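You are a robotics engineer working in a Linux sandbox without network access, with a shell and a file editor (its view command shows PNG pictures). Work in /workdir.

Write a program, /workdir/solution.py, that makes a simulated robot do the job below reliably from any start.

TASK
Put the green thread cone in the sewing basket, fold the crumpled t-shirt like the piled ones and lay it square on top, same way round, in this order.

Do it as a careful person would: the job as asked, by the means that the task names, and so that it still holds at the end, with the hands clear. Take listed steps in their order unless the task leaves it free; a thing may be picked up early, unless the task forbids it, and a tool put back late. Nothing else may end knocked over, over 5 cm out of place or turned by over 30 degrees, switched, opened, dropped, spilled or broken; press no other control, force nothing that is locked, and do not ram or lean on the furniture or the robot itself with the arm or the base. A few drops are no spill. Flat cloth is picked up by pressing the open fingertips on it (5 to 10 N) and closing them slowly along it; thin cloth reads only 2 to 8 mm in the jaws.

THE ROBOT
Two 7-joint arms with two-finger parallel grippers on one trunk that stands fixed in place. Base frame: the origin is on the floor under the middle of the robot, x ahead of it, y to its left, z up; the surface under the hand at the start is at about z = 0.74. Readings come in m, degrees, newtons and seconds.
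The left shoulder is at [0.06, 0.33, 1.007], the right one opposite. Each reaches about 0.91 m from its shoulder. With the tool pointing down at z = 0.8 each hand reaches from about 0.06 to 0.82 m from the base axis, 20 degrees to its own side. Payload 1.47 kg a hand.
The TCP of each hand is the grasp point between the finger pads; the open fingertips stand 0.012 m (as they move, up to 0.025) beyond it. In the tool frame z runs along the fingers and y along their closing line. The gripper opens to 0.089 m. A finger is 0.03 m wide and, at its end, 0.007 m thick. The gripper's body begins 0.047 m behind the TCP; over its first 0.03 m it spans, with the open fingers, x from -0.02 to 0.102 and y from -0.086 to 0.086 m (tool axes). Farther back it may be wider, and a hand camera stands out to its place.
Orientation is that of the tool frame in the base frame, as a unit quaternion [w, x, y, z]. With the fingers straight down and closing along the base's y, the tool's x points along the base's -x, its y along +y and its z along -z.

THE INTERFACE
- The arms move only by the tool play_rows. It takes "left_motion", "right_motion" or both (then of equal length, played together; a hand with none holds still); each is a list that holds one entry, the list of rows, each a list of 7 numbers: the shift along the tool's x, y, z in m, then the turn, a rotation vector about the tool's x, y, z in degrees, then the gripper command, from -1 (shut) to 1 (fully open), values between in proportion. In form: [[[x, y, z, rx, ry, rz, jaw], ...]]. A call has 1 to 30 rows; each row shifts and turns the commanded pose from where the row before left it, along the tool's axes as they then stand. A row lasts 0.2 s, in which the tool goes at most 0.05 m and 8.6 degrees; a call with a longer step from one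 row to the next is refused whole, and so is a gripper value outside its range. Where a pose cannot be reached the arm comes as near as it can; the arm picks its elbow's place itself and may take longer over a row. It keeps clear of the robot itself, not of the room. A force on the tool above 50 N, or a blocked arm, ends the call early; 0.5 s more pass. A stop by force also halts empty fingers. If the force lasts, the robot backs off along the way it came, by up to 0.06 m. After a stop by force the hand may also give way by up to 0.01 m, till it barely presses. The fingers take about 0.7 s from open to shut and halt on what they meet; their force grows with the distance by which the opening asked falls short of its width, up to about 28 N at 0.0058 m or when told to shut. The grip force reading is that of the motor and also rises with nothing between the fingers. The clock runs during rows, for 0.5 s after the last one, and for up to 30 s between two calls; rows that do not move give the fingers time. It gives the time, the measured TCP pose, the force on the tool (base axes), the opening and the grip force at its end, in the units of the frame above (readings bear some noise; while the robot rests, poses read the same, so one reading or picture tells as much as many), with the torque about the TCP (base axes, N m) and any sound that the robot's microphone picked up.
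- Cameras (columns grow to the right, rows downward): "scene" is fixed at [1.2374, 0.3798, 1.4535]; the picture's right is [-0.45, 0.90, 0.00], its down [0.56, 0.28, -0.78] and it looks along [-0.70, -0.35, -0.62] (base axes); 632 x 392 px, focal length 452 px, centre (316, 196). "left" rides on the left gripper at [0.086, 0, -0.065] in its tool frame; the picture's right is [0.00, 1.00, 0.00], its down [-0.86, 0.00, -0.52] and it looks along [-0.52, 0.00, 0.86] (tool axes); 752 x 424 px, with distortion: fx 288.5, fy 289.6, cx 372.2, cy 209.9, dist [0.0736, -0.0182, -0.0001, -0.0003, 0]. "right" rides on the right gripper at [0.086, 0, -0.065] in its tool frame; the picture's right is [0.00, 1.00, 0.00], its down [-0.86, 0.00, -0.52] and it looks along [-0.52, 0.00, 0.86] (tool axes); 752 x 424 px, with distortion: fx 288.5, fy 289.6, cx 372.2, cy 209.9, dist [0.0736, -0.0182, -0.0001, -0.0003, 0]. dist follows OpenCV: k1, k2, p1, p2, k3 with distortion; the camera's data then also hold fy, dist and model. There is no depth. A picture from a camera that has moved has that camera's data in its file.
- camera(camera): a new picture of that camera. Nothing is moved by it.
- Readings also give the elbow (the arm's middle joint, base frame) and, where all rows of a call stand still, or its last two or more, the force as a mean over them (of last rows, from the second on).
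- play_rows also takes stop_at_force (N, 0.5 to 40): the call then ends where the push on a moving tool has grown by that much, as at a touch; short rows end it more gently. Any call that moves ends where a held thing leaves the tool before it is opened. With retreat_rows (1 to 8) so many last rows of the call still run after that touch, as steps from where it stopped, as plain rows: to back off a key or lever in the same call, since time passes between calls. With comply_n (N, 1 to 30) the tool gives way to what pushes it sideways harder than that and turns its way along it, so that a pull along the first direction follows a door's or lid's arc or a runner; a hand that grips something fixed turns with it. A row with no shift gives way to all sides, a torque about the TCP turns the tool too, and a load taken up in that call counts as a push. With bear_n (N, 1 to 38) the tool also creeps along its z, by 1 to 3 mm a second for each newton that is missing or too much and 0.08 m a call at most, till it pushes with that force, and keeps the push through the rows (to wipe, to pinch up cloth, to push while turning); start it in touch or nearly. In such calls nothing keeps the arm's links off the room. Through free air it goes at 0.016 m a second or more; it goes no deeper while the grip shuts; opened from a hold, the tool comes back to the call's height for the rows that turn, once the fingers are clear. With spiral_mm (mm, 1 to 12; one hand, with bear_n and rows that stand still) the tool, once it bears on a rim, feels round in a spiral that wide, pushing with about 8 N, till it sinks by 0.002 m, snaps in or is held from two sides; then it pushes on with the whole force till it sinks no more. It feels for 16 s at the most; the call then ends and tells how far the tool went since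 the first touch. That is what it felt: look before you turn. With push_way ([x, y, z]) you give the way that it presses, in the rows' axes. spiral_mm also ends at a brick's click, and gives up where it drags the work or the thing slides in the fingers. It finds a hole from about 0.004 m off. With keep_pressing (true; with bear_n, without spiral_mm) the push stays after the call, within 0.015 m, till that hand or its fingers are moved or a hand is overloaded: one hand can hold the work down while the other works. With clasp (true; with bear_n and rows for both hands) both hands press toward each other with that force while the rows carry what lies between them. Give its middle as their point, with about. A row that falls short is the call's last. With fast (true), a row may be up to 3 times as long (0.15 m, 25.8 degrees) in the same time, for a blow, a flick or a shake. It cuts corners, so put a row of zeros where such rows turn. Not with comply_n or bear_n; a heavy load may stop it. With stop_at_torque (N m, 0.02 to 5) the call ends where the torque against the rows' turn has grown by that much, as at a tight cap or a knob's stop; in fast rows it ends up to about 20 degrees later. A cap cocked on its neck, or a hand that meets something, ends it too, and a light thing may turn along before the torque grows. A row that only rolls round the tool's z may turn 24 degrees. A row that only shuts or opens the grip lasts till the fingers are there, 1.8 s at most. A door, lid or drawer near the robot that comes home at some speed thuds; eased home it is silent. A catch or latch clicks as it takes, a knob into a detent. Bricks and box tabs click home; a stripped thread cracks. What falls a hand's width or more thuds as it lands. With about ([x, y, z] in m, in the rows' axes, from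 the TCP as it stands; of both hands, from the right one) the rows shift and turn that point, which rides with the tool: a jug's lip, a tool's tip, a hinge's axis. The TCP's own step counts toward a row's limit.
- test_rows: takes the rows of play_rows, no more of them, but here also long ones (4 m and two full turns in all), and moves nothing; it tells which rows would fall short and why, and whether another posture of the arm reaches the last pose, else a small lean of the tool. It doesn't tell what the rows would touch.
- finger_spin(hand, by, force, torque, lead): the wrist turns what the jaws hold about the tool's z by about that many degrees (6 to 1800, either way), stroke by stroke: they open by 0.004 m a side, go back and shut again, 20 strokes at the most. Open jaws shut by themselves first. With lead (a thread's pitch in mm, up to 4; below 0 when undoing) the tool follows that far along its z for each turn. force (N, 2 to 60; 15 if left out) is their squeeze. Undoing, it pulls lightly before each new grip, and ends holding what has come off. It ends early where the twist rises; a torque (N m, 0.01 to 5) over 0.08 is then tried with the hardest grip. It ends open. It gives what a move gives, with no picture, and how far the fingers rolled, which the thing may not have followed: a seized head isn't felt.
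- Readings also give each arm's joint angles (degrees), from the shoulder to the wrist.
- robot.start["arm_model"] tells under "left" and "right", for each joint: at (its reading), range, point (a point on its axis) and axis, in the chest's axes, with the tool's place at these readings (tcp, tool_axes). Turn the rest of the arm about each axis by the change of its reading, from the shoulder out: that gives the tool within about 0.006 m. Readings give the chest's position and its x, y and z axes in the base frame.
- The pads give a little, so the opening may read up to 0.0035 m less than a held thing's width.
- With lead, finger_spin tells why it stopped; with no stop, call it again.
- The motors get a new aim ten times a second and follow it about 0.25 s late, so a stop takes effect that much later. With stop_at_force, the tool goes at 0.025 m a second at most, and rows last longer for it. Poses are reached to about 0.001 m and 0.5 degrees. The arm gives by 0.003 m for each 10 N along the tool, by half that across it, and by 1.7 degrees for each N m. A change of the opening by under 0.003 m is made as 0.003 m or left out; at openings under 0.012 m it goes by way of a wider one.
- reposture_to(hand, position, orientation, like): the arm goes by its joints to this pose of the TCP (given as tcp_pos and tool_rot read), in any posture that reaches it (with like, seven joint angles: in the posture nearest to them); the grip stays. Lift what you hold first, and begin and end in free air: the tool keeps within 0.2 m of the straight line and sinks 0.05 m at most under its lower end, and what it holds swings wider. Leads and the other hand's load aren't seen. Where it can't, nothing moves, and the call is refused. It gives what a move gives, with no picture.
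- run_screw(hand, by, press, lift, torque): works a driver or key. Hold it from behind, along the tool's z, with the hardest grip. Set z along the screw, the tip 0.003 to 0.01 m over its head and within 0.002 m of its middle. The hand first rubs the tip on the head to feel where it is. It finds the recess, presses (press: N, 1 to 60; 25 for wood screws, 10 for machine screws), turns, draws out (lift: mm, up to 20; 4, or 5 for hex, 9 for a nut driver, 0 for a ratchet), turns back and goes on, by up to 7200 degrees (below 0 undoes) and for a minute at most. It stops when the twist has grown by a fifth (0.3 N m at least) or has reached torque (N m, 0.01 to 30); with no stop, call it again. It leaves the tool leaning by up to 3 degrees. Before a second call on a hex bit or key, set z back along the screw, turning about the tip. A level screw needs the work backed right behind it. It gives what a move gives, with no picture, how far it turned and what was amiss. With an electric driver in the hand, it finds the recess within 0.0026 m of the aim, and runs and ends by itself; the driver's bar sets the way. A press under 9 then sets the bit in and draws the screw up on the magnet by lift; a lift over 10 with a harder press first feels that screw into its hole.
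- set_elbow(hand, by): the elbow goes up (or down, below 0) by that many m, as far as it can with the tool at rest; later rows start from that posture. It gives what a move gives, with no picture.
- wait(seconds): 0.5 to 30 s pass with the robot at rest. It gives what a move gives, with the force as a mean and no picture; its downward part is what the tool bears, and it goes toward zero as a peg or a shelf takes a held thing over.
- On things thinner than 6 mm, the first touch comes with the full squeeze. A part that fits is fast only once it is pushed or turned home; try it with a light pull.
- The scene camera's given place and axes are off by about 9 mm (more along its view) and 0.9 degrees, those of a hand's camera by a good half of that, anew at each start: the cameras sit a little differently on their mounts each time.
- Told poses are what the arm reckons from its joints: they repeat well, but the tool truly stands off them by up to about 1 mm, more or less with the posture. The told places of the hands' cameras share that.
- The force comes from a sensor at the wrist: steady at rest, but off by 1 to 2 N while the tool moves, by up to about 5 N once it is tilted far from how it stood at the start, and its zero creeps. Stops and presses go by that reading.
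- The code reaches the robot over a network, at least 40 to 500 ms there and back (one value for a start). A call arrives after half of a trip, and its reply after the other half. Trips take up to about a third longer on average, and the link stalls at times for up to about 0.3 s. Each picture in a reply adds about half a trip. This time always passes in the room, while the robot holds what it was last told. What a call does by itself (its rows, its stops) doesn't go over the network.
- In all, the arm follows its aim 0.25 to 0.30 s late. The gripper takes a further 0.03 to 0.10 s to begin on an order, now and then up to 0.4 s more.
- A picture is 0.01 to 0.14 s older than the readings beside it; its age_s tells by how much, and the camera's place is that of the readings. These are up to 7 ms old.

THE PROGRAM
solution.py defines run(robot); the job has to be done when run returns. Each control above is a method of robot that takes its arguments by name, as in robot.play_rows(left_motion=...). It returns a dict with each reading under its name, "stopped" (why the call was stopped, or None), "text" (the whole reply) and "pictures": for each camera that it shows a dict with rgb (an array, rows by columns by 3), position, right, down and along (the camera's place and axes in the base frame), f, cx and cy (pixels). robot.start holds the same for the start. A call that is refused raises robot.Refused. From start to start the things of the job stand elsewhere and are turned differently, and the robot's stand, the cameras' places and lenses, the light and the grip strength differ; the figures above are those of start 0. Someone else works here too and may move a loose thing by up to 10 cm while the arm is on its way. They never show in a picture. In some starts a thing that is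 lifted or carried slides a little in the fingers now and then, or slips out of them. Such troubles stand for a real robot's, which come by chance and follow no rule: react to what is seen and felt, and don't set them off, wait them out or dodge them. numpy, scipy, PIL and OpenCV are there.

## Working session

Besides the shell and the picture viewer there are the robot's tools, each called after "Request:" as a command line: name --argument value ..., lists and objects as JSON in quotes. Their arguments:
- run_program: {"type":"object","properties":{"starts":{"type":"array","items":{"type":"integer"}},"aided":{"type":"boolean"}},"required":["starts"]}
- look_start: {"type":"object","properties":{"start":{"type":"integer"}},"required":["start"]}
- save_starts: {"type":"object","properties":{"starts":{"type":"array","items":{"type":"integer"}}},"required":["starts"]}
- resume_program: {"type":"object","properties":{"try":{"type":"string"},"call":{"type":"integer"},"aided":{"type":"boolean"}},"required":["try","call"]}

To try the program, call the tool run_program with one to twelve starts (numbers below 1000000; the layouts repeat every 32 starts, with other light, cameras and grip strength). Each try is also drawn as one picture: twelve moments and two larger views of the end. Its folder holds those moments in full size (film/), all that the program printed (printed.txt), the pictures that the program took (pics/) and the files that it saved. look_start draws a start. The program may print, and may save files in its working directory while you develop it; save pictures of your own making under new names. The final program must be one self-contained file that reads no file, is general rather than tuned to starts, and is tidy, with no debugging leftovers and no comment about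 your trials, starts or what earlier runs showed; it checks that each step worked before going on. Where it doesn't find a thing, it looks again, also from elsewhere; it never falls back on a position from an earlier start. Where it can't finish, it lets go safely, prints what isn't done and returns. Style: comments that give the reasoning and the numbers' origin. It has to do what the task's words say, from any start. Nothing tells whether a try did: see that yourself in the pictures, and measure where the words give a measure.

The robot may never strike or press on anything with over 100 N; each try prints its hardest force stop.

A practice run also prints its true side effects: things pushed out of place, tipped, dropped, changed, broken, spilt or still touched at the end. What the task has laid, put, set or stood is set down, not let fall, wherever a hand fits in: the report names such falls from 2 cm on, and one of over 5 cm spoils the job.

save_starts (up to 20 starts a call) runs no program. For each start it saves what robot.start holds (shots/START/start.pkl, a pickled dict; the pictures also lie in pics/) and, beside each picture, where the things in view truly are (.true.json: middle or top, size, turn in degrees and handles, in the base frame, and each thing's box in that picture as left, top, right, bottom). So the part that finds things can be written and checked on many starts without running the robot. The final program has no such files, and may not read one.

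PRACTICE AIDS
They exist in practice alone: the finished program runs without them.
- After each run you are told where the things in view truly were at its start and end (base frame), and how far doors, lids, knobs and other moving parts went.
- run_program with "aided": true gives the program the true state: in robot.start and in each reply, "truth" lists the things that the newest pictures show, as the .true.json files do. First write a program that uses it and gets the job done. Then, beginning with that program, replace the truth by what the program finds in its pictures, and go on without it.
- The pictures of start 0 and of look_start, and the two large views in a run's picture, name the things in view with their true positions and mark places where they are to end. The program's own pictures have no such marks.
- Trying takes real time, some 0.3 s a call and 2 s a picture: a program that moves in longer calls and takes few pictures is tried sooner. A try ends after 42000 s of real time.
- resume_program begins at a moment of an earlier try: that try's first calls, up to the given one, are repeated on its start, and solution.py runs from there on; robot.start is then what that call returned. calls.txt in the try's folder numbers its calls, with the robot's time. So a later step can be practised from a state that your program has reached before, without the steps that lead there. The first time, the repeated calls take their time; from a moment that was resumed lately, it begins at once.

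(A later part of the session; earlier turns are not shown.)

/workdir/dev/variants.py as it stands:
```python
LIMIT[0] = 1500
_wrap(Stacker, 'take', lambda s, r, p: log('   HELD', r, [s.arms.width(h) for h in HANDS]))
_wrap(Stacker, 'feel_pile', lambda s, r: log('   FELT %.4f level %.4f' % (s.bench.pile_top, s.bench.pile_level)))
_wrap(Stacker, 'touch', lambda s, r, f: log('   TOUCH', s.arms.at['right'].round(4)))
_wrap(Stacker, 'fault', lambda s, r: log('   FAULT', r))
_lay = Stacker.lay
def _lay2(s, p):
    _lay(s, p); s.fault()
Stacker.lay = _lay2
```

```bash
cd /workdir; cat src/a_*.py src/d_*.py
```

```text
"""Put the thread cone in the basket, then spread, fold and pile the t-shirt."""
import itertools
from contextlib import suppress

import cv2
import numpy as np
from scipy.ndimage import gaussian_filter1d
from scipy.optimize import least_squares
from scipy.spatial import cKDTree
from scipy.spatial.transform import Rotation

HANDS = ("left", "right")
SIDE = {"left": 1.0, "right": -1.0}
OTHER = {"left": "right", "right": "left"}
SHOULDER = {h: np.array([0.06, 0.33 * SIDE[h], 1.007]) for h in HANDS}
OPEN = 0.089          # widest opening of the jaws
TIP = 0.025           # fingertips beyond the TCP at openings under about 0.05 m
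# The arm, from robot.start["arm_model"]: the wrist centre lies 0.247 m behind
# the TCP and 0.076 m to the side of the tool's axis. Stretched out it is
# 0.649 m from the shoulder, folded up 0.14 m; a margin is kept at both ends.
WRIST_BACK, WRIST_SIDE, SPAN_MIN, SPAN_MAX = 0.247, 0.076, 0.21, 0.625
UPPER_ARM, FOREARM = 0.298, 0.351


class Trouble(Exception):
    """A step did not work out; the caller may look again and retry."""


# ------------------------------------------------------------------ geometry

def unit(v):
    v = np.asarray(v, float)
    return v / max(np.linalg.norm(v), 1e-9)


def perp(v):
    """v turned a quarter turn to the left."""
    return np.array([-v[1], v[0]])


def heading(v):
    return np.degrees(np.arctan2(v[1], v[0]))


def direction(degrees):
    return np.array([np.cos(np.radians(degrees)), np.sin(np.radians(degrees))])


def dist(a, b):
    return float(np.linalg.norm(np.subtract(a, b)))


def wrap(degrees):
    return (degrees + 180.0) % 360.0 - 180.0


# A pose is seven numbers: the point between the fingertips (x, y, z), the lean
# of the fingers from straight down toward +x and +y and the yaw (degrees), and
# the opening. At yaw 180 the jaws close along y and the camera is on the far
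# side; that is also the middle of the last joint's range.
XY, Z, LEAN, YAW, GAP = slice(0, 2), 2, slice(3, 5), 5, 6


def pose(xy, z, yaw, lean=(0.0, 0.0), gap=0.0):
    return np.array([xy[0], xy[1], z, lean[0], lean[1], yaw, gap], float)


def changed(s, xy=None, z=None, yaw=None, lean=None, gap=None):
    s = s.copy()
    for part, value in ((XY, xy), (Z, z), (YAW, yaw), (LEAN, lean), (GAP, gap)):
        if value is not None:
            s[part] = value
    return s


def tilt(lean):
    return cv2.Rodrigues(np.radians([lean[1], -lean[0], 0.0]))[0]


def axes(s):
    """The tool's axes as columns."""
    c, n = direction(s[YAW])
    return tilt(s[LEAN]) @ np.array([[-c, -n, 0.0], [-n, c, 0.0], [0.0, 0.0, -1.0]])


def tcp(s):
    return s[:3] - TIP * axes(s)[:, 2]


def backed(s, by):
    """The pose drawn back along the fingers."""
    s = s.copy()
    s[:3] -= by * axes(s)[:, 2]
    return s


def azimuth(hand, s):
    """The way that the arm points, seen from above."""
    return heading((backed(s, WRIST_BACK)[:3] - SHOULDER[hand])[:2])


def span(hand, s):
    """Distance from the shoulder to the wrist centre."""
    along = axes(s)[:, 2]
    w = s[:3] - (TIP + WRIST_BACK) * along - SHOULDER[hand]
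    ahead = w @ along
    return float(np.hypot(ahead, np.linalg.norm(w - ahead * along) - WRIST_SIDE))


def reachable(hand, s):
    return SPAN_MIN <= span(hand, s) <= SPAN_MAX


def within_reach(hand, s):
    """The pose, its fingers leant away from (or toward) the shoulder as far as the reach asks, or as far as helps."""
    out = unit(s[XY] - SHOULDER[hand][:2])
    sign = 1.0 if span(hand, s) > SPAN_MAX else -1.0
    for extra in np.arange(0.0, 80.0, 2.0):
        t = changed(s, lean=s[LEAN] + sign * extra * out)
        if reachable(hand, t):
            break
    return t


def far_out(hand, xy, z):
    """Whether a hand would have to lean by more than 70 degrees to get to a place."""
    return span(hand, pose(xy, z, 180.0, 70 * unit(xy - SHOULDER[hand][:2]))) > SPAN_MAX - 0.005


def yaw_strain(hand, s):
    """Roughly the last joint's angle; it ends at 175 degrees either way."""
    return abs(s[YAW] - 180.0 - azimuth(hand, s))


def yaws_closing_along(hand, xy, way):
    """The yaws, nearest to the middle of the range first, at which the jaws close along way."""
    middle = 180.0 + heading(np.asarray(xy) - SHOULDER[hand][:2])
    first = middle + wrap(2 * (heading(way) - 90.0 - middle)) / 2
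    second = first + (180.0 if first < middle else -180.0)
    return [yaw for yaw in (first, second) if abs(yaw - middle) < 155.0]


def finger_drop(s):
    """How far the lowest corner of a finger (0.03 m wide, 0.007 m thick) is under the pose's point."""
    R = axes(s)
    return 0.015 * abs(R[2, 0]) + (s[GAP] / 2 + 0.007) * abs(R[2, 1])


def tip_retreat(gap):
    """The fingers swing on links 0.055 m long: fully open, their tips stand 0.013 m farther back than TIP says."""
    return 0.055 - np.sqrt(0.055 ** 2 - (gap / 2 - 0.009) ** 2)


def hand_points(s):
    """Corners of the fingertips, then of the knuckles, the gripper's body and its camera, from the data sheet."""
    outer, half = s[GAP] / 2 + 0.007, 0.05 + s[GAP] * 0.4
    corners = [(x, y, TIP) for x in (-0.012, 0.012) for y in (-outer, outer)]
    corners += [(x, y, -0.02) for x in (-0.015, 0.015) for y in (-outer - 0.014, outer + 0.014)]
    corners += [(x, y, -0.047) for x in (-0.02, 0.03) for y in (-half, 0.0, half)]
    corners += [(x, y, z) for x in (0.065, 0.102) for y in (-0.022, 0.022) for z in (-0.047, -0.085)]
    return tcp(s) + np.array(corners) @ axes(s).T


# The hand as a chain of balls in the tool's axes: x, y, z and radius.
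HAND_BALLS = np.array([(0, 0, 0.01, 0.022), (0, 0, -0.03, 0.03), (0, 0.04, -0.07, 0.032), (0, -0.04, -0.07, 0.032),
                       (0.085, 0, -0.068, 0.03), (0.06, 0, -0.12, 0.025), (0, 0, -0.12, 0.055),
                       (0, 0, -0.18, 0.055), (0, 0, -0.25, 0.06)])


def arm_balls(hand, s):
    """Middles and radii of balls that cover hand and forearm, with the elbow up."""
    R, point = axes(s), tcp(s)
    wrist = point - WRIST_BACK * R[:, 2]
    back = SHOULDER[hand] - wrist
    wrist = wrist + WRIST_SIDE * unit(back - (back @ R[:, 2]) * R[:, 2])
    out, length = unit(wrist - SHOULDER[hand]), np.clip(dist(wrist, SHOULDER[hand]), 0.1, 0.645)
    ahead = (UPPER_ARM ** 2 - FOREARM ** 2 + length ** 2) / (2 * length)
    rise = np.sqrt(max(UPPER_ARM ** 2 - ahead ** 2, 0.0))
    elbow = SHOULDER[hand] + ahead * out + rise * unit((0, 0, 1) - out[2] * out)
    middles = np.vstack([point + HAND_BALLS[:, :3] @ R.T, np.linspace(wrist, elbow, 6)])
    return middles, np.r_[HAND_BALLS[:, 3], [0.06] * 6]


def wrist_bend(hand, s):
    """How far the fingers bend down from the forearm. For its offsets, the wrist's joint is straight at about 20."""
    wrist, elbow = arm_balls(hand, s)[0][[-6, -1]]
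    forearm, fingers = unit(wrist - elbow), axes(s)[:, 2]
    downward = np.sign(np.cross(forearm, fingers)[:2] @ direction(azimuth(hand, s) + 90))
    return downward * np.degrees(np.arccos(np.clip(forearm @ fingers, -1, 1)))


def gap_between(a, b):
    """Free space between two sets of balls."""
    return float((np.linalg.norm(a[0][:, None] - b[0][None], axis=2) - a[1][:, None] - b[1][None]).min())


# -------------------------------------------------------------------- motion

class Arms:
    """Moves the hands through poses and keeps track of what was commanded."""

    def __init__(self, robot):
        self.robot = robot
        self.reading = robot.start
        self.at = {}
        for hand in HANDS:
            self.at[hand] = self.measured(hand, self.width(hand) if self.width(hand) > 0.012 else 0.0)

    @property
    def time(self):
        return self.reading["time"]

    def joint(self, hand, number):
        return self.reading[hand + "_joint angles"][number - 1]

    def width(self, hand):
        return self.reading[hand + "_gripper_width"]

    def force(self, hand):
        return np.array(self.reading[hand + "_force"], float)

    def holds(self, hand):
        """Empty jaws read 0.0000 m when shut, the thinnest hold of cloth 0.0015 m."""
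        return self.at[hand][GAP] == 0.0 and self.width(hand) > 0.0006

    def measured(self, hand, gap):
        w, x, y, z = self.reading[hand + "_tool_rot"]
        R = Rotation.from_quat([x, y, z, w]).as_matrix()
        along = R[:, 2]
        lean = unit(along[:2]) * np.degrees(np.arctan2(np.hypot(*along[:2]), -along[2]))
        tip = np.array(self.reading[hand + "_tcp_pos"]) + TIP * along
        s = pose(tip, tip[2], heading(-(tilt(lean).T @ R)[:2, 0]), lean, gap)
        # Of the yaws that differ by whole turns, the last joint tells the true one.
        near = 180.0 + azimuth(hand, s) + SIDE[hand] * self.joint(hand, 7)
        s[YAW] = near + wrap(s[YAW] - near)
        return s

    def order(self, control, **arguments):
        try:
            self.reading = control(**arguments)
        except self.robot.Refused as refusal:
            raise Trouble(str(refusal))

    def picture(self, camera):
        return self.robot.camera(camera=camera)["pictures"][camera]

    def steps(self, paths, step, turn):
        """Poses for each row; both hands pass their waypoints together."""
        rows = {h: [self.at[h]] for h in paths}
        for goals in zip(*paths.values()):
            moves = {h: goal - rows[h][-1] for h, goal in zip(paths, goals)}
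            count = 1
            for move in moves.values():
                angle = np.hypot(np.linalg.norm(move[LEAN]), move[YAW]) + 0.3 * np.linalg.norm(move[LEAN])
                length = np.linalg.norm(move[:3]) + TIP * np.radians(np.linalg.norm(move[LEAN]))
                count = max(count, int(np.ceil(max(length / step, angle / turn) - 1e-6)))
            for hand, move in moves.items():
                first = rows[hand][-1]
                rows[hand] += [first + move * k / count for k in range(1, count + 1)]
        return rows

    @staticmethod
    def encode(poses):
        rows = []
        for a, b in zip(poses, poses[1:]):
            R = axes(a)
            spin = np.degrees(Rotation.from_matrix(R.T @ axes(b)).as_rotvec())
            jaw = np.clip(2 * b[GAP] / OPEN - 1, -1, 1)
            rows.append([float(v) for v in (*(R.T @ (tcp(b) - tcp(a))), *spin, jaw)])
        return [rows]

    def apart(self, **paths):
        """The least free space between the arms on these paths."""
        rows = self.steps(paths, 0.04, 20.0)
        count = len(next(iter(rows.values())))
        left, right = (rows.get(h, [self.at[h]] * count)[1:] for h in HANDS)
        return min(gap_between(arm_balls("left", a), arm_balls("right", b)) for a, b in zip(left, right))

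    def feasible(self, **paths):
        """Whether the arms stay apart on these paths and the robot finds no fault with them."""
        if self.apart(**paths) < 0.005:
            return False
        rows = self.steps(paths, 0.12, 30.0)
        try:
            reply = self.robot.test_rows(**{h + "_motion": self.encode(r[:31]) for h, r in rows.items()})
        except self.robot.Refused:
            return False
        return "short" not in reply["text"]

    def move(self, step=0.045, turn=8.0, touch=None, **paths):
        """Play the paths. With touch (N) a contact ends the move, and True is returned."""
        rows = self.steps(paths, step, turn)
        count = len(next(iter(rows.values()))) - 1
        options = {"stop_at_force": touch} if touch else {}
        for first in range(0, count, 30):
            part = {h: r[first:first + 31] for h, r in rows.items()}
            self.order(self.robot.play_rows, **{h + "_motion": self.encode(r) for h, r in part.items()}, **options)
            stopped = self.reading["stopped"]
            short = "out of reach" in self.reading["text"]
            for hand, poses in part.items():
                gap = poses[-1][GAP]
                if stopped or short:
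                    gap = min(poses, key=lambda s: dist(tcp(s), self.reading[hand + "_tcp_pos"]))[GAP]
                self.at[hand] = self.measured(hand, gap) if stopped or short else poses[-1]
            if stopped and touch and "as much as was asked" in stopped:
                return True
            if stopped:
                raise Trouble(stopped)
            if short and any(dist(self.at[h][:3], p[-1][:3]) > 0.008 for h, p in part.items()):
                raise Trouble("an arm fell short of its goal")
        return False

    def untwist(self, hand):
        """With the upper arm upright, joints 1 and 3 drift against each other, and in time run into their ends."""
        s = self.at[hand]
        if abs(self.joint(hand, 3)) > 18:
            self.reset(hand, s)
        # Quite upright, the two joints share one axis and can't be told apart; 0.1 m nearer they can.
        nearer = changed(s, xy=s[XY] + 0.1 * unit(SHOULDER[hand][:2] - s[XY]))
        if abs(self.joint(hand, 3)) > 30 and reachable(hand, nearer) and self.apart(**{hand: [nearer]}) > 0.03:
            self.reset(hand, nearer)
            self.move(**{hand: [s]})

    def reset(self, hand, s):
        """Go to a pose by the joints, into the plain posture: elbow up, wrist untwisted."""
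        x, y, z, w = Rotation.from_matrix(axes(s)).as_quat()
        like = [-SIDE[hand] * azimuth(hand, s), -10.0, 0.0, 115.0, 0.0, 70.0,
                SIDE[hand] * (s[YAW] - 180.0 - azimuth(hand, s))]
        self.order(self.robot.reposture_to, hand=hand, position=[float(v) for v in tcp(s)],
                   orientation=[float(v) for v in (w, x, y, z)], like=[float(v) for v in like])
        gap = self.at[hand][GAP]
        self.at[hand] = self.measured(hand, gap) if self.reading["stopped"] else changed(s, gap=gap)


# ------------------------------------------------------------- the workplace

BASKET_HEIGHT, CONE_HEIGHT = 0.05, 0.086      # as the cameras measure them
# The ray, in the tool's axes, through the middle of that part of a hand camera's
# picture which the open fingers leave free (rows 0 to 268), and the camera's place.
FREE_RAY, CAMERA = unit((-0.325, 0.0, 0.98)), np.array([0.086, 0.0, -0.065])


def nearer_hand(xy):
    return "left" if xy[1] > 0.1 else "right"


class Pile:
    """The folded shirts. Their frame lies in the middle, and points to the collar."""

    def __init__(self, frame, length, width, dot):
        self.frame, self.length, self.width, self.dot = frame, length, width, dot
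        self.centre, self.outline = frame.origin, rectangle(frame.origin, frame.up, length, width)

    def moved(self, frame):
        return Pile(frame, self.length, self.width, frame.place(self.frame.local(self.dot)))


class Bench:
    """Knows where things are, and moves the hands among them."""

    def __init__(self, robot):
        self.arms = Arms(robot)
        self.fix = {hand: np.zeros(6) for hand in HANDS}
        self.table = 0.74                     # from the robot's description
        self.pile_level = self.table + 0.035  # of the pile's print, until the camera has measured it
        self.pile_top = self.table + 0.045    # what a fingertip meets, until one has felt it
< truncated lines 367-455 >
...out its closing line, so that both fingertips touch."""
        found = []
        for twist in range(-slack, slack + 1, 15):
            for yaw in yaws_closing_along(hand, xy, direction(heading(way) + twist)):
                for lean in (-20, -10, 0, 10, 20, 30, 40):
                    camera = -direction(yaw)
                    s = pose(xy + camera * 0.012 * np.clip(lean / 20, -1, 1), 0.0, yaw, lean * camera, gap)
                    s[Z] = (self.table if z is None else z) + 0.001 + 0.8 * finger_drop(s)
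                    cost = abs(twist) + 0.8 * abs(lean) + 0.15 * yaw_strain(hand, s) - 8 * SIDE[hand] * camera[1]
                    if reachable(hand, s) and yaw_strain(hand, s) < 150:
                        found.append((cost, s))
        return [(cost, s) for cost, s in sorted(found, key=lambda option: option[0]) if self.clear(s)]

    def edge_grips(self, hand, xy, inward, gap, slack):
        """Grips on an edge, as cost and [open pose, shut pose].

        The inner finger stays where it presses, and the outer one sweeps the edge up to it."""
        found = []
        for cost, grip in self.grips(hand, xy, inward, gap, slack=slack):
            closing = axes(grip)[:2, 1]
            opened = changed(grip, xy=grip[XY] - closing * np.sign(closing @ inward) * (gap / 2 - 0.002))
            if self.clear(opened):
                found.append((cost, [opened, changed(grip, gap=0.0)]))
        return found

    def pair(self, xy, height, half, yaws, lean, angle=0.0):
        """Poses for both hands, either side of a place. Close together, they lean apart to make room."""
        across = direction(angle + 90)
        found = {}
        for hand in HANDS:
            out = SIDE[hand] * across
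            s = within_reach(hand, pose(xy + half * out, self.table + height, yaws[hand] + angle,
                                        lean * direction(angle) - (10 if half < 0.13 else 3) * out))
            plain = 180.0 + azimuth(hand, s)
            s[YAW] = np.clip(s[YAW], plain - 140, plain + 140)
            while not self.clear(s):
                s[Z] += 0.005
            found[hand] = s
        return found

    def through(self, *stations, **options):
        """Move both hands through pairs of poses."""
        return self.arms.move(**{hand: [poses[hand] for poses in stations] for hand in HANDS}, **options)

    def best_pair(self, options):
        """Of each hand's paths, listed with their costs, the cheapest two that leave the arms room; or None."""
        left, right = ([(cost, path, [arm_balls(hand, s) for s in path]) for cost, path in options[hand][:80]]
                       for hand in HANDS)
        for a, b in sorted(itertools.product(left, right), key=lambda pair: pair[0][0] + pair[1][0]):
            if all(gap_between(*balls) > 0.022 for balls in zip(a[2], b[2])):
                return a[0] + b[0], {"left": a[1], "right": b[1]}
        return None

    def press(self, **goals):
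        """Lower hands the last bit on to the cloth; one that meets a thick layer stays on top of it."""
        arms = self.arms
        while goals and arms.move(touch=12.0, **{h: [s] for h, s in goals.items()}):
            del goals[max(goals, key=lambda h: arms.force(h)[2])]

    def pinch(self, grips, ends=None):
        """Press the open fingertips on the cloth and shut them; with ends, the hands slide there as they shut.

        Returns whether they all got hold."""
        arms = self.arms
        self.go(**{h: changed(s, z=s[Z] + 0.02) for h, s in grips.items()})
        self.press(**grips)
        paths = {}
        for hand in grips:
            s = arms.at[hand]
            change = ends[hand] - grips[hand] if ends else np.zeros(7)
            paths[hand] = [changed(s + change * k, gap=s[GAP] * (1 - k)) for k in (0.25, 0.5, 0.75, 1, 1)]
        arms.move(**{h: path if ends else path[-1:] for h, path in paths.items()})
        return all(arms.holds(hand) for hand in grips)

    def pinch_edge(self, paths):
        """Pinch with both hands by the first two poses of their paths. After a miss, let go and return False."""
        if self.pinch({h: path[0] for h, path in paths.items()}, {h: path[1] for h, path in paths.items()}):
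            return True
        self.release(*HANDS)
        return False

    def release(self, *hands):
        """Open a little and draw the fingers straight out of the cloth."""
        paths = {}
        for hand in hands:
            s = changed(self.arms.at[hand], gap=0.03)
            out = within_reach(hand, backed(s, 0.05))
            paths[hand] = [s, out, within_reach(hand, changed(out, z=out[Z] + 0.06))]
        try:
            self.arms.move(step=0.03, **paths)
        except Trouble:
            self.let_go()

    def withdraw(self, *hands):
        """Open the hands, raise them, and take them to rest by their joints.

        Where they cross, the arm that reaches farther is on top, so it goes first. A blocked one gets a second go."""
        arms = self.arms
        waiting = sorted(hands, key=lambda hand: -arms.at[hand][0])
        for hand in waiting * 2:
            if hand in waiting:
                s = changed(arms.at[hand], gap=np.clip(arms.width(hand) + 0.02, 0.03, OPEN))
                with suppress(Trouble):
                    arms.move(**{hand: [s, s, self.raised(hand, s)]})
                with suppress(Trouble):
                    # On its way by the joints a hand may sink by 0.05 m, and the basket is as high.
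                    if arms.at[hand][Z] > self.table + 0.1:
                        arms.reset(hand, self.rest(hand))
                        waiting.remove(hand)

    def put_down(self, hands):
        """Lower what the hands hold on to the free room; two hands keep their distance."""
        arms = self.arms
        between = np.mean([arms.at[hand][XY] for hand in hands], 0)
        shift = np.clip(between, self.centre - (0.1, 0.1), self.centre + (0.02, 0.1)) - between
        above = {}
        for hand in hands:
            s = arms.at[hand]
            lean = unit(s[LEAN]) * min(np.linalg.norm(s[LEAN]), 30.0)
            above[hand] = within_reach(hand, changed(s, xy=s[XY] + shift, z=self.table + 0.13, lean=lean))
        arms.move(**{hand: [s] for hand, s in above.items()})
        arms.move(touch=5.0, **{hand: [changed(s, z=self.table + 0.02)] for hand, s in above.items()})

    def let_go(self):
        """After a mishap: put down what the hands hold, and take them to their resting places."""
        arms = self.arms
        # If one hand loses its hold on the way down, the other carries on alone.
        for _ in HANDS:
            loaded = [hand for hand in HANDS if arms.holds(hand) and arms.at[hand][Z] > self.table + 0.06]
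            if loaded:
                self.withdraw(*(hand for hand in HANDS if hand not in loaded))
                with suppress(Trouble):
                    self.put_down(loaded)
                    break
        self.withdraw(*HANDS)

    # ---- looking

    def view(self, hand):
        return View(self.arms.picture(hand), self.fix[hand])

    def look_pose(self, hand, xy, distance):
        """A pose that has a place in the middle of the camera's free view, as near straight down as the arm reaches."""
        out = unit(xy - SHOULDER[hand][:2])
        for extra in (0, 4, -4, 8, -8, 12, -12, 16, -16, 20, -20, 25, -25, 30, -30, 40):
            s = pose((0, 0), 0, 180.0, np.array([18.0, 0.0]) + extra * out, OPEN)
            s[:3] = np.r_[xy, self.table] - axes(s) @ (distance * FREE_RAY + CAMERA - (0, 0, TIP))
            if SPAN_MIN + 0.05 < span(hand, s) < SPAN_MAX - 0.02:
                return s
        raise Trouble("the %s camera can't be brought over a place" % hand)

    def look(self, hand, xy, distance):
        self.go_alone(hand, self.look_pose(hand, np.asarray(xy), distance))
        return self.view(hand)

    def see_basket(self, view):
        """Update the basket's outline, if the picture shows all of it: its rim is a full rectangle."""
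        for outline in patches(view.map(self.table + BASKET_HEIGHT), BLUE, 0.012):
            centre, way, length, width = box_around(outline)
            if 0.16 < length < 0.24 and 0.12 < width < 0.2 and view.shows(outline, self.table + BASKET_HEIGHT):
                self.basket = rectangle(centre, way, length, width)
                return True
        return False

    def see_pile(self, view):
        """Update the pile: a yellow rectangle with the print's red dot in its middle and green words under that."""
        rgb = view.map(self.pile_level)
        for outline in patches(rgb, YELLOW, 0.03):
            centre, way, length, width = box_around(outline)
            dot = mark_on(rgb, outline, RED, 15)
            if (dot is not None and dist(dot, centre) < 0.04 and length < 0.3
                    and area(outline) > 0.82 * length * width and view.shows(outline, self.pile_level)):
                words = words_on(rgb, outline)
                if abs(way @ unit(dot - words)) < 0.7:
                    way, length, width = perp(way), width, length
                self.pile = Pile(Frame(centre, heading(way * np.sign(way @ (dot - words)))), length, width, dot)
                return True
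        return False

    def cloth_in(self, view, height=0.005):
        """The largest piece of yellow on the table that is not the pile, or None."""
        z = self.table + height
        rgb = view.map(z)
        rgb[:max(0, int(to_cell((self.edge - 0.06, 0))[1]))] = 0
        corners = [np.r_[p, level] for p in self.pile.outline for level in (self.table, self.pile_top)]
        hidden = cv2.convexHull(view.places(view.pixels(corners), z).astype(np.float32))[:, 0]
        rgb[morph(filled(hidden), cv2.MORPH_DILATE, 0.004)] = 0
        near = [o for o in patches(rgb, YELLOW, 0.004) if dist(middle(o), self.centre) < 0.45]
        return Cloth(near[0], mark_on(rgb, near[0], RED, 15)) if near else None

    def look_at_cloth(self, xy=None, distance=0.64, height=0.005):
        """Look at the shirt; again, and from farther off, if a part of it is out of the picture."""
        xy = self.centre if xy is None else xy
        for attempt in range(3):
            view = self.look("right", xy, min(distance + 0.05 * attempt, 0.72))
            cloth = self.cloth_in(view, height)
            if cloth and (attempt == 2 or view.shows(cloth.outline, self.table + height)):
                return cloth
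            xy = (cloth.outline.min(0) + cloth.outline.max(0)) / 2 if cloth else self.centre - (0.1 * attempt, 0.1)
        raise Trouble("the shirt is not to be seen")

    def look_at_packet(self, frame):
        """The folded shirt as a band from its crease on, which is about where a frame is."""
        # Its rounded edges stand about 0.012 m over the table.
        packet = Band(self.look_at_cloth(frame.place((0.12, 0)), 0.45, 0.012), frame)
        if (abs(packet.length - (LENGTH + SHORT) / 2) > 0.022 or abs(packet.width - self.pile.width) > 0.025
                or packet.bulge > 0.018):
            raise Trouble("the folded shirt is out of shape")
        return packet

    # ---- getting to know the place

    def survey(self):
        """Find basket, pile and the table's near edge, and the free room between them."""
        arms = self.arms
        for hand in HANDS:
            arms.reset(hand, pose((0.45, 0.26 * SIDE[hand] - 0.04), self.table + 0.46, 180.0, (22, 0)))
        for hand, see, y in (("left", self.see_basket, 0.38), ("right", self.see_pile, -0.4)):
            for place in ((0.55, y), (0.7, y), (0.4, y), (0.55, y / 2), (0.55, 1.4 * y)):
                self.go(**{hand: self.look_pose(hand, np.array(place), 0.68)})
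                if see(self.view(hand)):
                    break
            else:
                raise Trouble("the %s is not to be seen" % ("basket" if hand == "left" else "pile"))
        self.centre[1] = (self.basket[:, 1].min() + self.pile.outline[:, 1].max()) / 2
        self.calibrate()
        view = self.look("right", (0.45, self.centre[1]), 0.64)
        self.edge = near_edge(view.map(self.table), (0.55, self.centre[1]))
        self.centre[0] = self.hem_line() + LENGTH / 2

    def hem_line(self):
        """The x where the flat shirt begins: on the table, and not so near that the arms are cramped."""
        return max(self.edge + 0.012, 0.34)

    def folding_place(self):
        """Where the flat shirt is to lie: clear of pile and basket, and as near the middle as that allows.

        Each side is folded by both hands, so each arm has to reach across to the other's hem corner. Before
        that, both have to hold the hem over the collar's place; high up they reach 0.855 m from the shoulder."""
        def cost(frame):
            inside = max(depth_in(outline, p) for outline, _ in self.obstacles() for p in frame.place(Fit.points[::3]))
            stretch = max(dist(frame.place((LENGTH, SIDE[h] * HEM[1])), SHOULDER[h][:2]) for h in HANDS)
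            return (4 * max(0.0, inside + 0.04) + abs(frame.origin[1]) + 0.3 * abs(frame.place(FLOWER)[1])
                    + 0.003 * abs(frame.angle) + 6 * max(0.0, stretch - 0.855))

        return min((Frame((max(self.edge + 0.012 + HEM[1] * abs(direction(angle)[1]), self.hem_line()), y), angle)
                    for angle in range(-20, 21, 5) for y in self.centre[1] + np.arange(-0.15, 0.151, 0.01)), key=cost)

    def calibrate(self):
        """Find how the right camera sits on its mount, and the pile's height, from views of the pile's red dot."""
        dot = np.r_[self.pile.dot, self.pile_level]
        facing = 180.0 + heading(dot[:2] - SHOULDER["right"][:2])
        seen = []
        for turn, height, aside in ((0, 0.36, 0.12), (-80, 0.34, 0.0), (-80, 0.13, 0.0), (0, 0.13, 0.0),
                                    (80, 0.13, 0.0), (80, 0.34, 0.0), (0, 0.36, -0.12)):
            s = pose(dot[:2] + aside * direction(facing - 90), dot[2] + height, facing + turn, gap=OPEN)
            self.go(right=within_reach("right", s))
            view = View(self.arms.picture("right"))
            pixel = view.spot(RED, dot, 0.04)
            if pixel is not None:
                seen.append((view, pixel))

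        def misses(x):
            for view, _ in seen:
                view.mount(x[:6])
            # In units of the errors to expect: half a pixel; 5 mm and 0.01 rad on the mount; 0.02 m for the dot.
            return np.r_[np.ravel([view.pixels(x[6:]) - pixel for view, pixel in seen]) / 0.5,
                         x[:3] / 0.005, x[3:6] / 0.01, (x[6:] - dot) / 0.02]

        if len(seen) >= 4:
            x = least_squares(misses, np.r_[np.zeros(6), dot], loss="soft_l1", x_scale=0.01).x
            # The pile's rounded edges and its collar stand a little higher than its print.
            self.fix["right"], self.pile_level, self.pile_top = x[:6], x[8], x[8] + 0.008
        self.see_pile(self.look("right", self.pile.centre, 0.45))
```

```bash
cd /workdir; sed -n 25,125p src/d_bench.py
```

```text
class Bench:
    """Knows where things are, and moves the hands among them."""

    def __init__(self, robot):
        self.arms = Arms(robot)
        self.fix = {hand: np.zeros(6) for hand in HANDS}
        self.table = 0.74                     # from the robot's description
        self.pile_level = self.table + 0.035  # of the pile's print, until the camera has measured it
        self.pile_top = self.table + 0.045    # what a fingertip meets, until one has felt it
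        self.pile = self.basket = None
        self.edge = 0.3
        self.centre = np.array([0.55, 0.0])   # of the free room between basket and pile

    # ---- moving

    def obstacles(self):
        """Outlines with the height of their tops."""
        found = [(self.pile.outline, self.pile_top)] if self.pile else []
        if self.basket is not None:
            found += [(self.basket, self.table + BASKET_HEIGHT),
                      (rectangle(middle(self.basket), direction(0), 0.07, 0.07), self.table + CONE_HEIGHT + 0.01)]
        return found

    def clear(self, s):
        """Whether the hand keeps off table, pile and basket in this pose."""
        points = hand_points(s)
        if points[8:, 2].min() < self.table + 0.02:
            return False
        for outline, top in self.obstacles():
            for i, p in enumerate(points):
                # Fingertips may press on a top; the rest of the hand stays over it. Outlines are good to 0.008 m.
                if p[2] < top + (-0.005 if i < 4 else 0.002) and depth_in(outline, p) > -0.008:
                    return False
        return True

    def rest(self, hand):
        """A pose beside the work, out of the other arm's way and out of its camera's."""
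        y = SIDE[hand] * max(0.3, SIDE[hand] * self.centre[1] + 0.37)
        return pose((0.42, y), self.table + 0.3, 180.0 + 25 * SIDE[hand], gap=OPEN)

    def go_alone(self, hand, goal):
        """Take one hand to a pose, and the other to rest: farther out than usual if the first needs the room."""
        other, busy = OTHER[hand], arm_balls(hand, goal)
        aside = self.rest(other)
        for _ in range(4):
            if gap_between(busy, arm_balls(other, aside)) < 0.08:
                aside[XY] += (-0.02, 0.05 * SIDE[other])
        self.go(**{hand: goal, other: aside})

    def raised(self, hand, s, height=0.15):
        return within_reach(hand, changed(s, z=max(s[Z], self.table + height)))

    def routes(self, goals):
        """Ways to the goals over the things on the table: directly or by way of rest, both at once or in turn."""
        def orders(legs):
            yield [dict(zip(legs, poses)) for poses in zip(*legs.values())]
            for hands in itertools.permutations(legs) if len(legs) == 2 else ():
                yield [{hand: s} for hand in hands for s in legs[hand]]

        at = self.arms.at
        leave = {h: [self.raised(h, at[h]), self.rest(h)] for h in goals}
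        arrive = {h: [self.raised(h, s), s] for h, s in goals.items()}
        for stations in itertools.chain(orders({h: leave[h][:1] + arrive[h] for h in goals}),
                                        (a + b for a in orders(leave) for b in orders(arrive))):
            paths = {h: [at[h]] for h in goals}
            for station in stations:
                for hand, path in paths.items():
                    path.append(station.get(hand, path[-1]))
            yield {h: path[1:] for h, path in paths.items()}

    def go(self, **goals):
        """Take empty hands to poses."""
        try:
            self.travel(goals)
        except Trouble:
            # Long moves can wind an arm up; it is unwound at its resting place.
            self.withdraw(*HANDS)
            self.travel(goals)

    def travel(self, goals):
        arms = self.arms
        if ("left" in goals and azimuth("left", goals["left"]) > -20
                and (arms.joint("left", 1) > 40 or abs(arms.joint("left", 3)) > 35)):
            # Drawn straight back from across the table, the left arm would put its elbow out, where a wall may be.
            arms.move(left=[self.raised("left", arms.at["left"], 0.2)])
            arms.reset("left", self.rest("left"))
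        paths = next((paths for paths in self.routes(goals) if arms.feasible(**paths)), None)
        if paths is None:
            raise Trouble("no way for the %s hand" % " and the ".join(goals))
        arms.move(**paths)
        for hand, goal in goals.items():
            if goal[Z] > self.table + 0.22:
                arms.untwist(hand)

    def grips(self, hand, xy, way, gap, z=None, slack=45):
        """Poses that pinch at xy, closing along way or up to slack degrees off it, each with a cost; the best first.

        The hand leans only about its closing line, so that both fingertips touch."""
        found = []
        for twist in range(-slack, slack + 1, 15):
```

```bash
cd /workdir; cat src/g_*.py
```

```text
# ------------------------------------------------------------------- folding

# The hem is folded up to this far short of the neck, which gives the pile's length and leaves the collar free.
SHORT = 0.052
# How far in from an edge the inner finger presses: as little as holds, and more after each miss.
BITES = (0.022, 0.028, 0.034)


class Folder:
    """Folds the flat shirt, face down: both sides in, then the hem up toward the shoulders."""

    def __init__(self, bench, fit):
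        self.bench, self.arms, self.fit = bench, bench.arms, fit
        self.half = bench.pile.width / 2 + 0.001

    def arcs(self, hand, start, goal, crease, inward, height, pull=0.0, loose_layers=False):
        """Paths, with their costs, that pinch an edge at start and carry it over a crease to the goal."""
        bench, options = self.bench, []
        before, after = (crease - start) @ inward, (goal - crease) @ inward
        aside = (goal - start) - ((goal - start) @ inward) * inward
        for cost, (opened, shut) in bench.edge_grips(hand, start, inward, 0.04, 30):
            drawn = changed(shut, xy=shut[XY] - pull * inward, z=shut[Z] + 0.004)
            pinch = [opened, shut]
            if loose_layers:
                # With the inner finger up on four layers, the hand tips so that the outer one stays on the table
                # and gets under the lowest.
                pinch = [changed(s, lean=s[LEAN] + tip * inward) for s, tip in ((opened, 5.5), (shut, 14.0))]
                pinch = [changed(s, z=bench.table + finger_drop(s) + up) for s, up in zip(pinch, (-0.0005, -0.001))]
            for lean in (25, 12, 0):
                # On the way up the flap is at its full length, which draws out any pleat. The arc is a little
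                # flat, so that the shirt is not dragged; leaning over with it, the fingers lay the edge flatter.
                path = [drawn] + [changed(shut, xy=drawn[XY] + min(1.0, 3 * k) * aside
                                          + inward * (before - after * np.cos(np.pi * k)),
                                          z=shut[Z] + 0.85 * after * np.sin(np.pi * k) + height * k,
                                          lean=shut[LEAN] - lean * k * inward) for k in np.linspace(0, 1, 7)[1:]]
                # Let go, the pinched edge stands up; the finger behind it strokes it down.
                path += [changed(path[-1], gap=0.02), changed(path[-1], xy=path[-1][XY] + 0.02 * inward, gap=0.02)]
                path = [within_reach(hand, s) for s in path]
                if all(reachable(hand, s) and yaw_strain(hand, s) < 135 and bench.clear(s) for s in path):
                    # Through a straight wrist the arm would swing its elbow about.
                    straight = np.clip(38 - min(wrist_bend(hand, s) for s in path), 0, 16)
                    # With its wrist nearer than x = 0.3 m, an arm that reaches across has to wind round the trunk.
                    cramped = max(0.0, 0.3 - min(backed(s, WRIST_BACK + TIP)[0] for s in path))
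                    options.append((cost + 25 - lean + 1.5 * straight + 600 * cramped, pinch + path))
        return sorted(options, key=lambda option: option[0])

    def fold(self, plans):
        """Make a fold with both hands, by the cheapest of the plans. Returns False if they didn't get hold."""
        bench, arms = self.bench, self.arms
        plans = [plan for plan in map(bench.best_pair, plans) if plan]
        if not plans:
            raise Trouble("an edge of the shirt is out of reach")
        paths = min(plans, key=lambda plan: plan[0])[1]
        if not bench.pinch_edge(paths):
            return False
        arms.move(step=0.022, **{h: path[2:-2] for h, path in paths.items()})
        if not all(arms.holds(hand) for hand in HANDS):
            raise Trouble("the shirt slipped out of a hand")
        with suppress(Trouble):           # the fold is made; the next look tells how well
            arms.move(step=0.01, **{h: [path[-2], path[-2], path[-1]] for h, path in paths.items()})
        bench.release(*HANDS)
        return True

    def look(self):
        return self.bench.look_at_cloth(self.fit.frame.place((LENGTH / 2, 0)), 0.6)

    def fold_side(self, side, half, bite):
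        """Fold one side in, by its hem corner and its sleeve, at a crease so far from the middle."""
        frame, hem, tip = self.fit.frame, self.fit.hem_corner(side), self.fit.outermost(side)
        if hem is None:
            raise Trouble("a side of the shirt is in disorder")
        inward, crease = -side * frame.left, frame.place((0, side * half))

        def over(hand, start, height, gathered=0.0):
            # The bend of the crease takes up 0.003 m of cloth.
            goal = start + (2 * (crease - start) @ inward + gathered - 0.003) * inward
            return self.arcs(hand, start, goal, crease, inward, height)

        def sleeve(hand):
            # Close beside pile or basket there is no room for a finger outside the tip; it is then taken farther in.
            return sorted(((cost + 1500 * more, path) for more in (0.0, 0.015, 0.03)
                           for cost, path in over(hand, tip.xy + (bite + more) * tip.inward, 0.024)),
                          key=lambda option: option[0])

        # The last pinch has left the hem's corner gathered; in the fold it comes out to its full width again.
        up, across = frame.local(hem.xy) * (1, side)
        corner = (frame.place((up + 0.018, side * (across - bite))), 0.011, HEM[1] - across - 0.011)
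        return self.fold([{hand: sleeve(hand), OTHER[hand]: over(OTHER[hand], *corner)} for hand in HANDS])

    def fold_across(self, strip, bite):
        """Fold the hem up. Returns the frame of what is left, from the crease on; None if the hands got no hold."""
        frame, crease = strip.frame, (max(strip.length, LENGTH) - SHORT) / 2
        # The shirt is first drawn nearer: by 0.02 m to pull out any pleat, and by more where the hands would
        # lie too flat at the far end, its hem over the table's edge if need be.
        farthest = max(dist(frame.place((2 * crease, SIDE[h] * 0.06)), SHOULDER[h][:2]) for h in HANDS)
        pull = np.clip(farthest - 0.7, 0.02, np.clip(frame.origin[0] - 0.27, 0.02, 0.13))
        # The outer finger starts 0.04 m behind the inner one; from beyond the table's edge it would catch on that.
        nearest = min(frame.place((0, side * strip.width / 2))[0] for side in (1, -1))
        bite = np.clip(self.bench.edge + 0.042 - nearest, bite, BITES[-1])
        plan = {}
        for hand in HANDS:
            across = SIDE[hand] * (strip.width / 2 - 0.026)
            start, goal = frame.place([(bite, across), (2 * crease - bite, across)])
            plan[hand] = self.arcs(hand, start, goal, frame.place((crease, 0)), frame.up, 0.024, pull, True)
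        return Frame(frame.place((crease - pull, 0)), frame.angle) if self.fold([plan]) else None

    def fold_sides(self):
        half = self.half
        for side in (1, -1):
            for bite in BITES:
                if self.fold_side(side, half, bite):
                    break
                self.fit = Fit(self.look(), self.fit.frame)
            else:
                raise Trouble("the hands got no hold of a side of the shirt")
            if side == 1:
                self.fit = Fit(self.look(), self.fit.frame)
                edge = self.fit.side_edge(side, 0.02, 0.36)
                if len(edge) < 40 or np.percentile(abs(edge - half), 90) > 0.022:
                    raise Trouble("a side fold did not come out straight")
                # What the first crease is off is partly made up for by the second.
                half -= np.clip(np.median(edge) - half, -0.006, 0.006)

    def run(self):
        """Returns the folded shirt as a band."""
        bench = self.bench
        self.fold_sides()
        for bite in BITES:
            strip = Band(self.look(), self.fit.frame)
            if abs(strip.width - 2 * self.half) > 0.022 or strip.bulge > 0.015:
                raise Trouble("the side folds are not square")
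            frame = self.fold_across(strip, bite)
            if frame:
                return bench.look_at_packet(frame)
        raise Trouble("the hands got no hold of the hem")
```

```bash
cd /workdir; cat dev/p1.py; cat dev/st432.py; cat dev/build.sh; ls runs | tail -20; cat runs/040_start432/log.txt | tail -40
```

```text
def _run(robot):
    b = setup(robot); arms = b.arms
    cloth = b.cloth_in(View(robot.start['pictures']['right'], b.fix['right']))
    strip = Band(cloth, Frame((0.34, 0.0), 0))
    def pinch(grips, ends=None):
        b.go(**{h: changed(s, z=s[Z] + 0.02) for h, s in grips.items()})
        b.press(**grips)
        log('GRIPS', grips, ends, {h: (wrist_bend(h, grips[h]), wrist_bend(h, ends[h])) for h in HANDS})
        first = dict(arms.at)
        for k in (0.25, 0.5, 0.75, 1):
            arms.move(**{h: [changed(s + (ends[h] - grips[h]) * k, gap=s[GAP] * (1 - k))] for h, s in first.items()})
            log('    elbows', arms.reading['left_elbow'], arms.reading['right_elbow'])
        raise Enough()
    b.pinch = pinch
    Folder(b, None).fold_across(strip, 0.022)
def setup(robot):
    b = Bench(robot)
    b.fix["right"], b.pile_level, b.pile_top, b.edge, b.centre, b.basket = np.array([0.00404, -0.00319, -0.00235, -0.005, -0.00297, -0.00386]), 0.76802, 0.77602, 0.1980, np.array([0.553, -0.01588]), np.array([[0.27706, 0.32624], [0.45306, 0.28224], [0.48694, 0.41776], [0.31094, 0.46176]])
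    b.pile = Pile(Frame(np.array([0.33536, -0.40112]), -2.79), 0.2180, 0.1821, np.array([0.316, -0.4]))
    return b
cd /workdir && cat src/[a-h]_*.py dev/aid.py dev/variants.py $1 > solution.py
037_start374
037_start375
037_start378
037_start380
037_start382
037_start383
038_start418
038_start420
038_start422
038_start426
038_start432
038_start435
038_start436
038_start437
038_start440
038_start441
038_start443
038_start445
039_start432
040_start432
layout 30
   BAND [0.339 0.007] -1.3 length 0.425 width 0.166 bulge 0.004
   PAIR [156, 150] (44, [([5.0, -0.0, 269.0], [-5.0, -8.0, 269.0]), ([6.0, 10.0, 89.0], [-8.0, 18.0, 89.0])])
2 play pinch:2159 t=298.1 r=5 l[0.343 0.064 0.788] F[-0.1  0.1 -0.3] w0.0400 j[-16   7  59 149 -22  25 150] r[ 0.338 -0.049  0.79 ] F[-0.1  0.  -0.1] w0.0400 j[ 45   2   1 153  12  14 126]
3 play press:945 t=299.4 r=11 l[0.343 0.063 0.768] F[ 0.5 -0.1  1. ] w0.0400 j[ -8  12  48 148 -32  23 158] r[ 0.338 -0.049  0.77 ] F[0.  0.2 0.1] w0.0400 j[ 45   6   2 153  15  10 123]
GRIPS {'left': array([ 3.44382171e-01,  6.36504293e-02,  7.42087835e-01,  5.49865414e+00,
       -1.21666193e-01,  2.68732449e+02,  4.00000000e-02]), 'right': array([ 3.41983022e-01, -4.47781223e-02,  7.44675425e-01,  5.71986540e+00,
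        9.87588679e+00,  8.87324495e+01,  4.00000000e-02])} {'left': array([ 3.62377766e-01,  6.32522491e-02,  7.40693453e-01,  1.39965742e+01,
       -3.09695763e-01,  2.68732449e+02,  0.00000000e+00]), 'right': array([ 3.59978617e-01, -4.51763026e-02,  7.43263663e-01,  1.42177854e+01,
        9.68785722e+00,  8.87324495e+01,  0.00000000e+00])} {'left': (np.float64(32.287902042791714), np.float64(24.410712619048393)), 'right': (np.float64(21.918357448310978), np.float64(12.025349970978183))}
4 play pinch:2164 t=300.7 r=12 l[0.347 0.063 0.768] F[0.  0.5 2.7] w0.0299 j[ -5  11  46 148 -37  22 162] r[ 0.341 -0.049  0.77 ] F[-0.8  0.3  1.2] w0.0304 j[ 47   6   0 154  10   7 127]
    elbows [0.1549, 0.301, 1.2878] [0.1189, -0.2678, 1.2921]
5 play pinch:2164 t=302.1 r=15 l[0.35  0.063 0.768] F[0.  0.7 5.1] w0.0200 j[ -3  11  43 148 -42  20 167] r[ 0.346 -0.049  0.769] F[ 0.  -0.2  2.2] w0.0203 j[ 49   7  -4 155   5   5 132]
    elbows [0.1539, 0.2992, 1.2879] [0.1189, -0.266, 1.2919]
6 play pinch:2164 t=303.4 r=13 l[0.354 0.062 0.768] F[-0.9  0.   5.8] w0.0093 j[ -1  11  41 148 -46  19 171] r[ 0.349 -0.05   0.769] F[-0.6  0.2  1.8] w0.0084 j[ 56   7 -11 156  -3   2 139]
    elbows [0.154, 0.297, 1.2881] [0.1192, -0.263, 1.2909]
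7 play pinch:2164 t=304.9 r=15 l[0.357 0.062 0.768] F[-1.5  0.   5.5] w0.0043 j[  9   9  30 149 -50  17 175] r[ 0.353 -0.049  0.769] F[-0.4  0.2  3.5] w0.0035 j[ 63   8 -19 156 -10  -1 145]
    elbows [0.1471, 0.2888, 1.2891] [0.1171, -0.2579, 1.29]
```

```bash
cd /workdir; cat runs/039_start432/log.txt | tail -30; ls runs/038_start432; sed -n 165,185p runs/038_start432/calls.txt; cat dev/aid.py | head -120
```

```text
calls.txt
film
film.png
pics
printed.txt
solution.py
165 286.2 s play_rows
166 289.6 s reposture_to
167 289.6 s test_rows
168 292.6 s play_rows
169 292.6 s camera
170 293.8 s test_rows
171 297.8 s play_rows
172 299.1 s play_rows
173 300.4 s play_rows
174 304.0 s play_rows
175 306.8 s reposture_to
176 308.8 s play_rows
177 312.7 s reposture_to
178 312.8 s test_rows
179 315.8 s play_rows
180 317.1 s reposture_to
181 318.6 s reposture_to
182 320.6 s play_rows
183 320.6 s camera
184 321.0 s test_rows
185 325.8 s play_rows


# ---- development only
import pickle, time, sys
STARTS = {0: [0.4229, 0.1881, 1.0064], 1: [0.4008, 0.2316, 1.0875], 2: [0.4634, 0.3403, 1.0649], 3: [0.429, 0.1727, 1.0275], 4: [0.4471, 0.1191, 1.02], 5: [0.4415, 0.1383, 1.0484], 6: [0.3639, 0.1447, 1.1001], 7: [0.4097, 0.2157, 1.0776], 8: [0.3759, 0.2706, 1.0668], 9: [0.4031, 0.2278, 1.0805], 10: [0.4786, 0.3463, 1.0396], 11: [0.4926, 0.4005, 1.0634], 12: [0.4458, 0.1242, 1.0285], 13: [0.395, 0.2418, 1.1045], 14: [0.4441, 0.1297, 0.9952], 15: [0.4159, 0.2031, 1.0649], 16: [0.4027, 0.2282, 1.038], 17: [0.4164, 0.2017, 1.0438], 18: [0.446, 0.1243, 0.9993], 19: [0.5328, 0.0913, 1.0197], 20: [0.4339, 0.1612, 1.0258], 21: [0.4484, 0.1149, 1.0575], 22: [0.4597, 0.053, 1.0097], 23: [0.4797, 0.3523, 1.0806], 24: [0.3678, 0.1334, 1.0809], 25: [0.4547, 0.0861, 1.0265], 26: [0.5057, 0.4333, 1.0519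], 27: [0.4327, 0.3914, 1.0019], 28: [0.4342, 0.1582, 1.0634], 29: [0.3712, 0.2766, 1.0846], 30: [0.3953, 0.3588, 1.061], 31: [0.458, 0.4666, 1.1038]}
def which(robot):
    return min(STARTS, key=lambda s: np.linalg.norm(np.array(STARTS[s]) - robot.start['left_tcp_pos']))
_log = open('log.txt', 'a')
def log(*a):
    print(*a, file=_log, flush=True)
LIMIT = [900]
class Enough(BaseException): pass
class Spy:
    def __init__(self, robot):
        self.r = robot; self.start = robot.start; self.Refused = robot.Refused; self.truth = robot.start.get('truth'); self.n = 0; self.k = 0
    def __getattr__(self, name):
        f = getattr(self.r, name)
        def call(**k):
            t0 = time.time(); self.n += 1
            try:
                r = f(**k)
            except self.r.Refused as e:
                log(self.n, name, 'REFUSED', e); raise
            if r.get('truth'): self.truth = r['truth']
            if r.get('time', 0) > LIMIT[0]: log('TIME LIMIT'); raise Enough()
            fr = sys._getframe(1)
            while fr.f_code.co_name in ('move', 'order', 'picture', 'feasible', 'reset', 'view', 'go', 'look', 'through', 'look_at_cloth', 'travel', '<dictcomp>', '<listcomp>', '<genexpr>'): fr = fr.f_back
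            tag = '%d %s %s:%d' % (self.n, name[:4], fr.f_code.co_name, fr.f_lineno)
            if name == 'test_rows':
                'short' in r['text'] and log(tag, r['text'][:300].replace('\n', ' | '))
            elif name == 'camera':
                self.k += 1
                fn = '%03d_%s' % (self.n, fr.f_code.co_name)
                pickle.dump((r['pictures'][k['camera']], self.truth, {a: b for a, b in r.items() if a != 'pictures'}, state()), open(fn + '.pkl', 'wb'))
                log(tag, k['camera'], [(t['own_corners'], t['neck'], t['lies_open'], t['top_z']) for t in self.truth or [] if t['name'] == 'yellow t-shirt'])
            else:
                hs = [h for h in HANDS if h + '_motion' in k or k.get('hand') == h]
                log(tag, 't=%.1f r=%.0f' % (r['time'], time.time() - t0), *['%s%s F%s w%.4f j%s' % (h[0], np.round(r[h + '_tcp_pos'], 3), np.round(r[h + '_force'], 1), r[h + '_gripper_width'], np.round(r[h + '_joint angles']).astype(int)) for h in hs],
                    *['\n   !! ' + l[:200] for l in r['text'].splitlines() if 'out of reach' in l or 'stopped' in l or 'sound' in l or 'heard' in l])
            return r
        return call
    def thing(self, name):
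        return [t for t in self.truth if t['name'] == name]
    def corners(self):
        return np.array(self.thing('yellow t-shirt')[0]['own_corners'])

BENCH = []
def state():
    if not BENCH: return None
    d = {k: v for k, v in BENCH[0].__dict__.items() if k != 'arms'}
    if d['pile']: p = d['pile']; d['pile'] = dict(centre=p.centre, up=p.frame.up, length=p.length, width=p.width, dot=p.dot, outline=p.outline)
    d['at'] = dict(BENCH[0].arms.at)
    return d
def _trouble(self, *a):
    Exception.__init__(self, *a); f = sys._getframe(1)
    f.f_back.f_code.co_name in ('arcs', '<listcomp>') and 'arcs' in (f.f_back.f_code.co_name, f.f_back.f_back.f_code.co_name) or log('   TROUBLE', *a, f.f_code.co_name, f.f_back.f_code.co_name, f.f_back.f_back.f_code.co_name)
Trouble.__init__ = _trouble
def _wrap(cls, name, after):
    f = getattr(cls, name)
    def g(self, *a, **k):
        r = f(self, *a, **k); after(self, r, *a, **k); return r
    setattr(cls, name, g)
_wrap(Bench, '__init__', lambda s, r, *a: BENCH.append(s))
_wrap(Bench, 'survey', lambda s, r: log('   SURVEY', {k: (np.round(v, 4).tolist() if not isinstance(v, dict) else {a: np.round(b, 4).tolist() for a, b in v.items()}) for k, v in state().items() if k != 'at'}))
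_wrap(Fit, '__init__', lambda s, r, c, *a: log('   FIT score %.2f hem %d sleeves %d area %.3f angle %.0f face_up %s' % (s.score(s.frame), s.shows_hem(), s.shows_sleeves(), area(c.outline), wrap(s.frame.angle), s.face_up()), s.frame.origin.round(3)))
_wrap(Band, '__init__', lambda s, r, *a: log('   BAND', s.frame.origin.round(3), '%.1f length %.3f width %.3f bulge %.3f' % (s.frame.angle, s.length, s.width, s.bulge)))
_wrap(Fit, 'side_edge', lambda s, r, *a: log('   EDGE', a[0], len(r), len(r) and np.percentile(r, [0, 10, 50, 90, 100]).round(3)))
_wrap(Stacker, 'places', lambda s, r: log('   PLACES', s.bench.pile.centre.round(3), round(s.bench.pile.frame.angle), '->', r[0].origin.round(3), round(r[0].angle), r[1].round(3), 'awk %.2f' % s.awkwardness(r[0])))
_wrap(Stacker, 'slide', lambda s, r, g: log('   SLID', s.bench.pile.centre.round(3), round(s.bench.pile.frame.angle), 'goal', g.origin.round(3), round(g.angle)))
_wrap(Stacker, 'stack_frame', lambda s, r: log('   STACK', r.origin.round(3), round(r.angle)))
_wrap(Bench, 'see_pile', lambda s, r, v: r and log('   PILE', s.pile.centre.round(3), '%.1f %.3f %.3f' % (s.pile.frame.angle, s.pile.length, s.pile.width)))
_wrap(Bench, 'best_pair', lambda s, r, o: log('   PAIR', [len(v) for v in o.values()], r and (round(r[0]), [(p[0][3:6].round().tolist(), p[-1][3:6].round().tolist()) for p in r[1].values()])))
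_wrap(Spreader, 'take', lambda s, r, h: log('   TAKE', h.kind, r, [c.xy.round(3) for c in h.corners]))
_run = run
def run(robot):
    log('layout', which(robot))
    try: _run(Spy(robot))
    except Enough: print('time limit')cat: runs/039_start432/log.txt: No such file or directory
```

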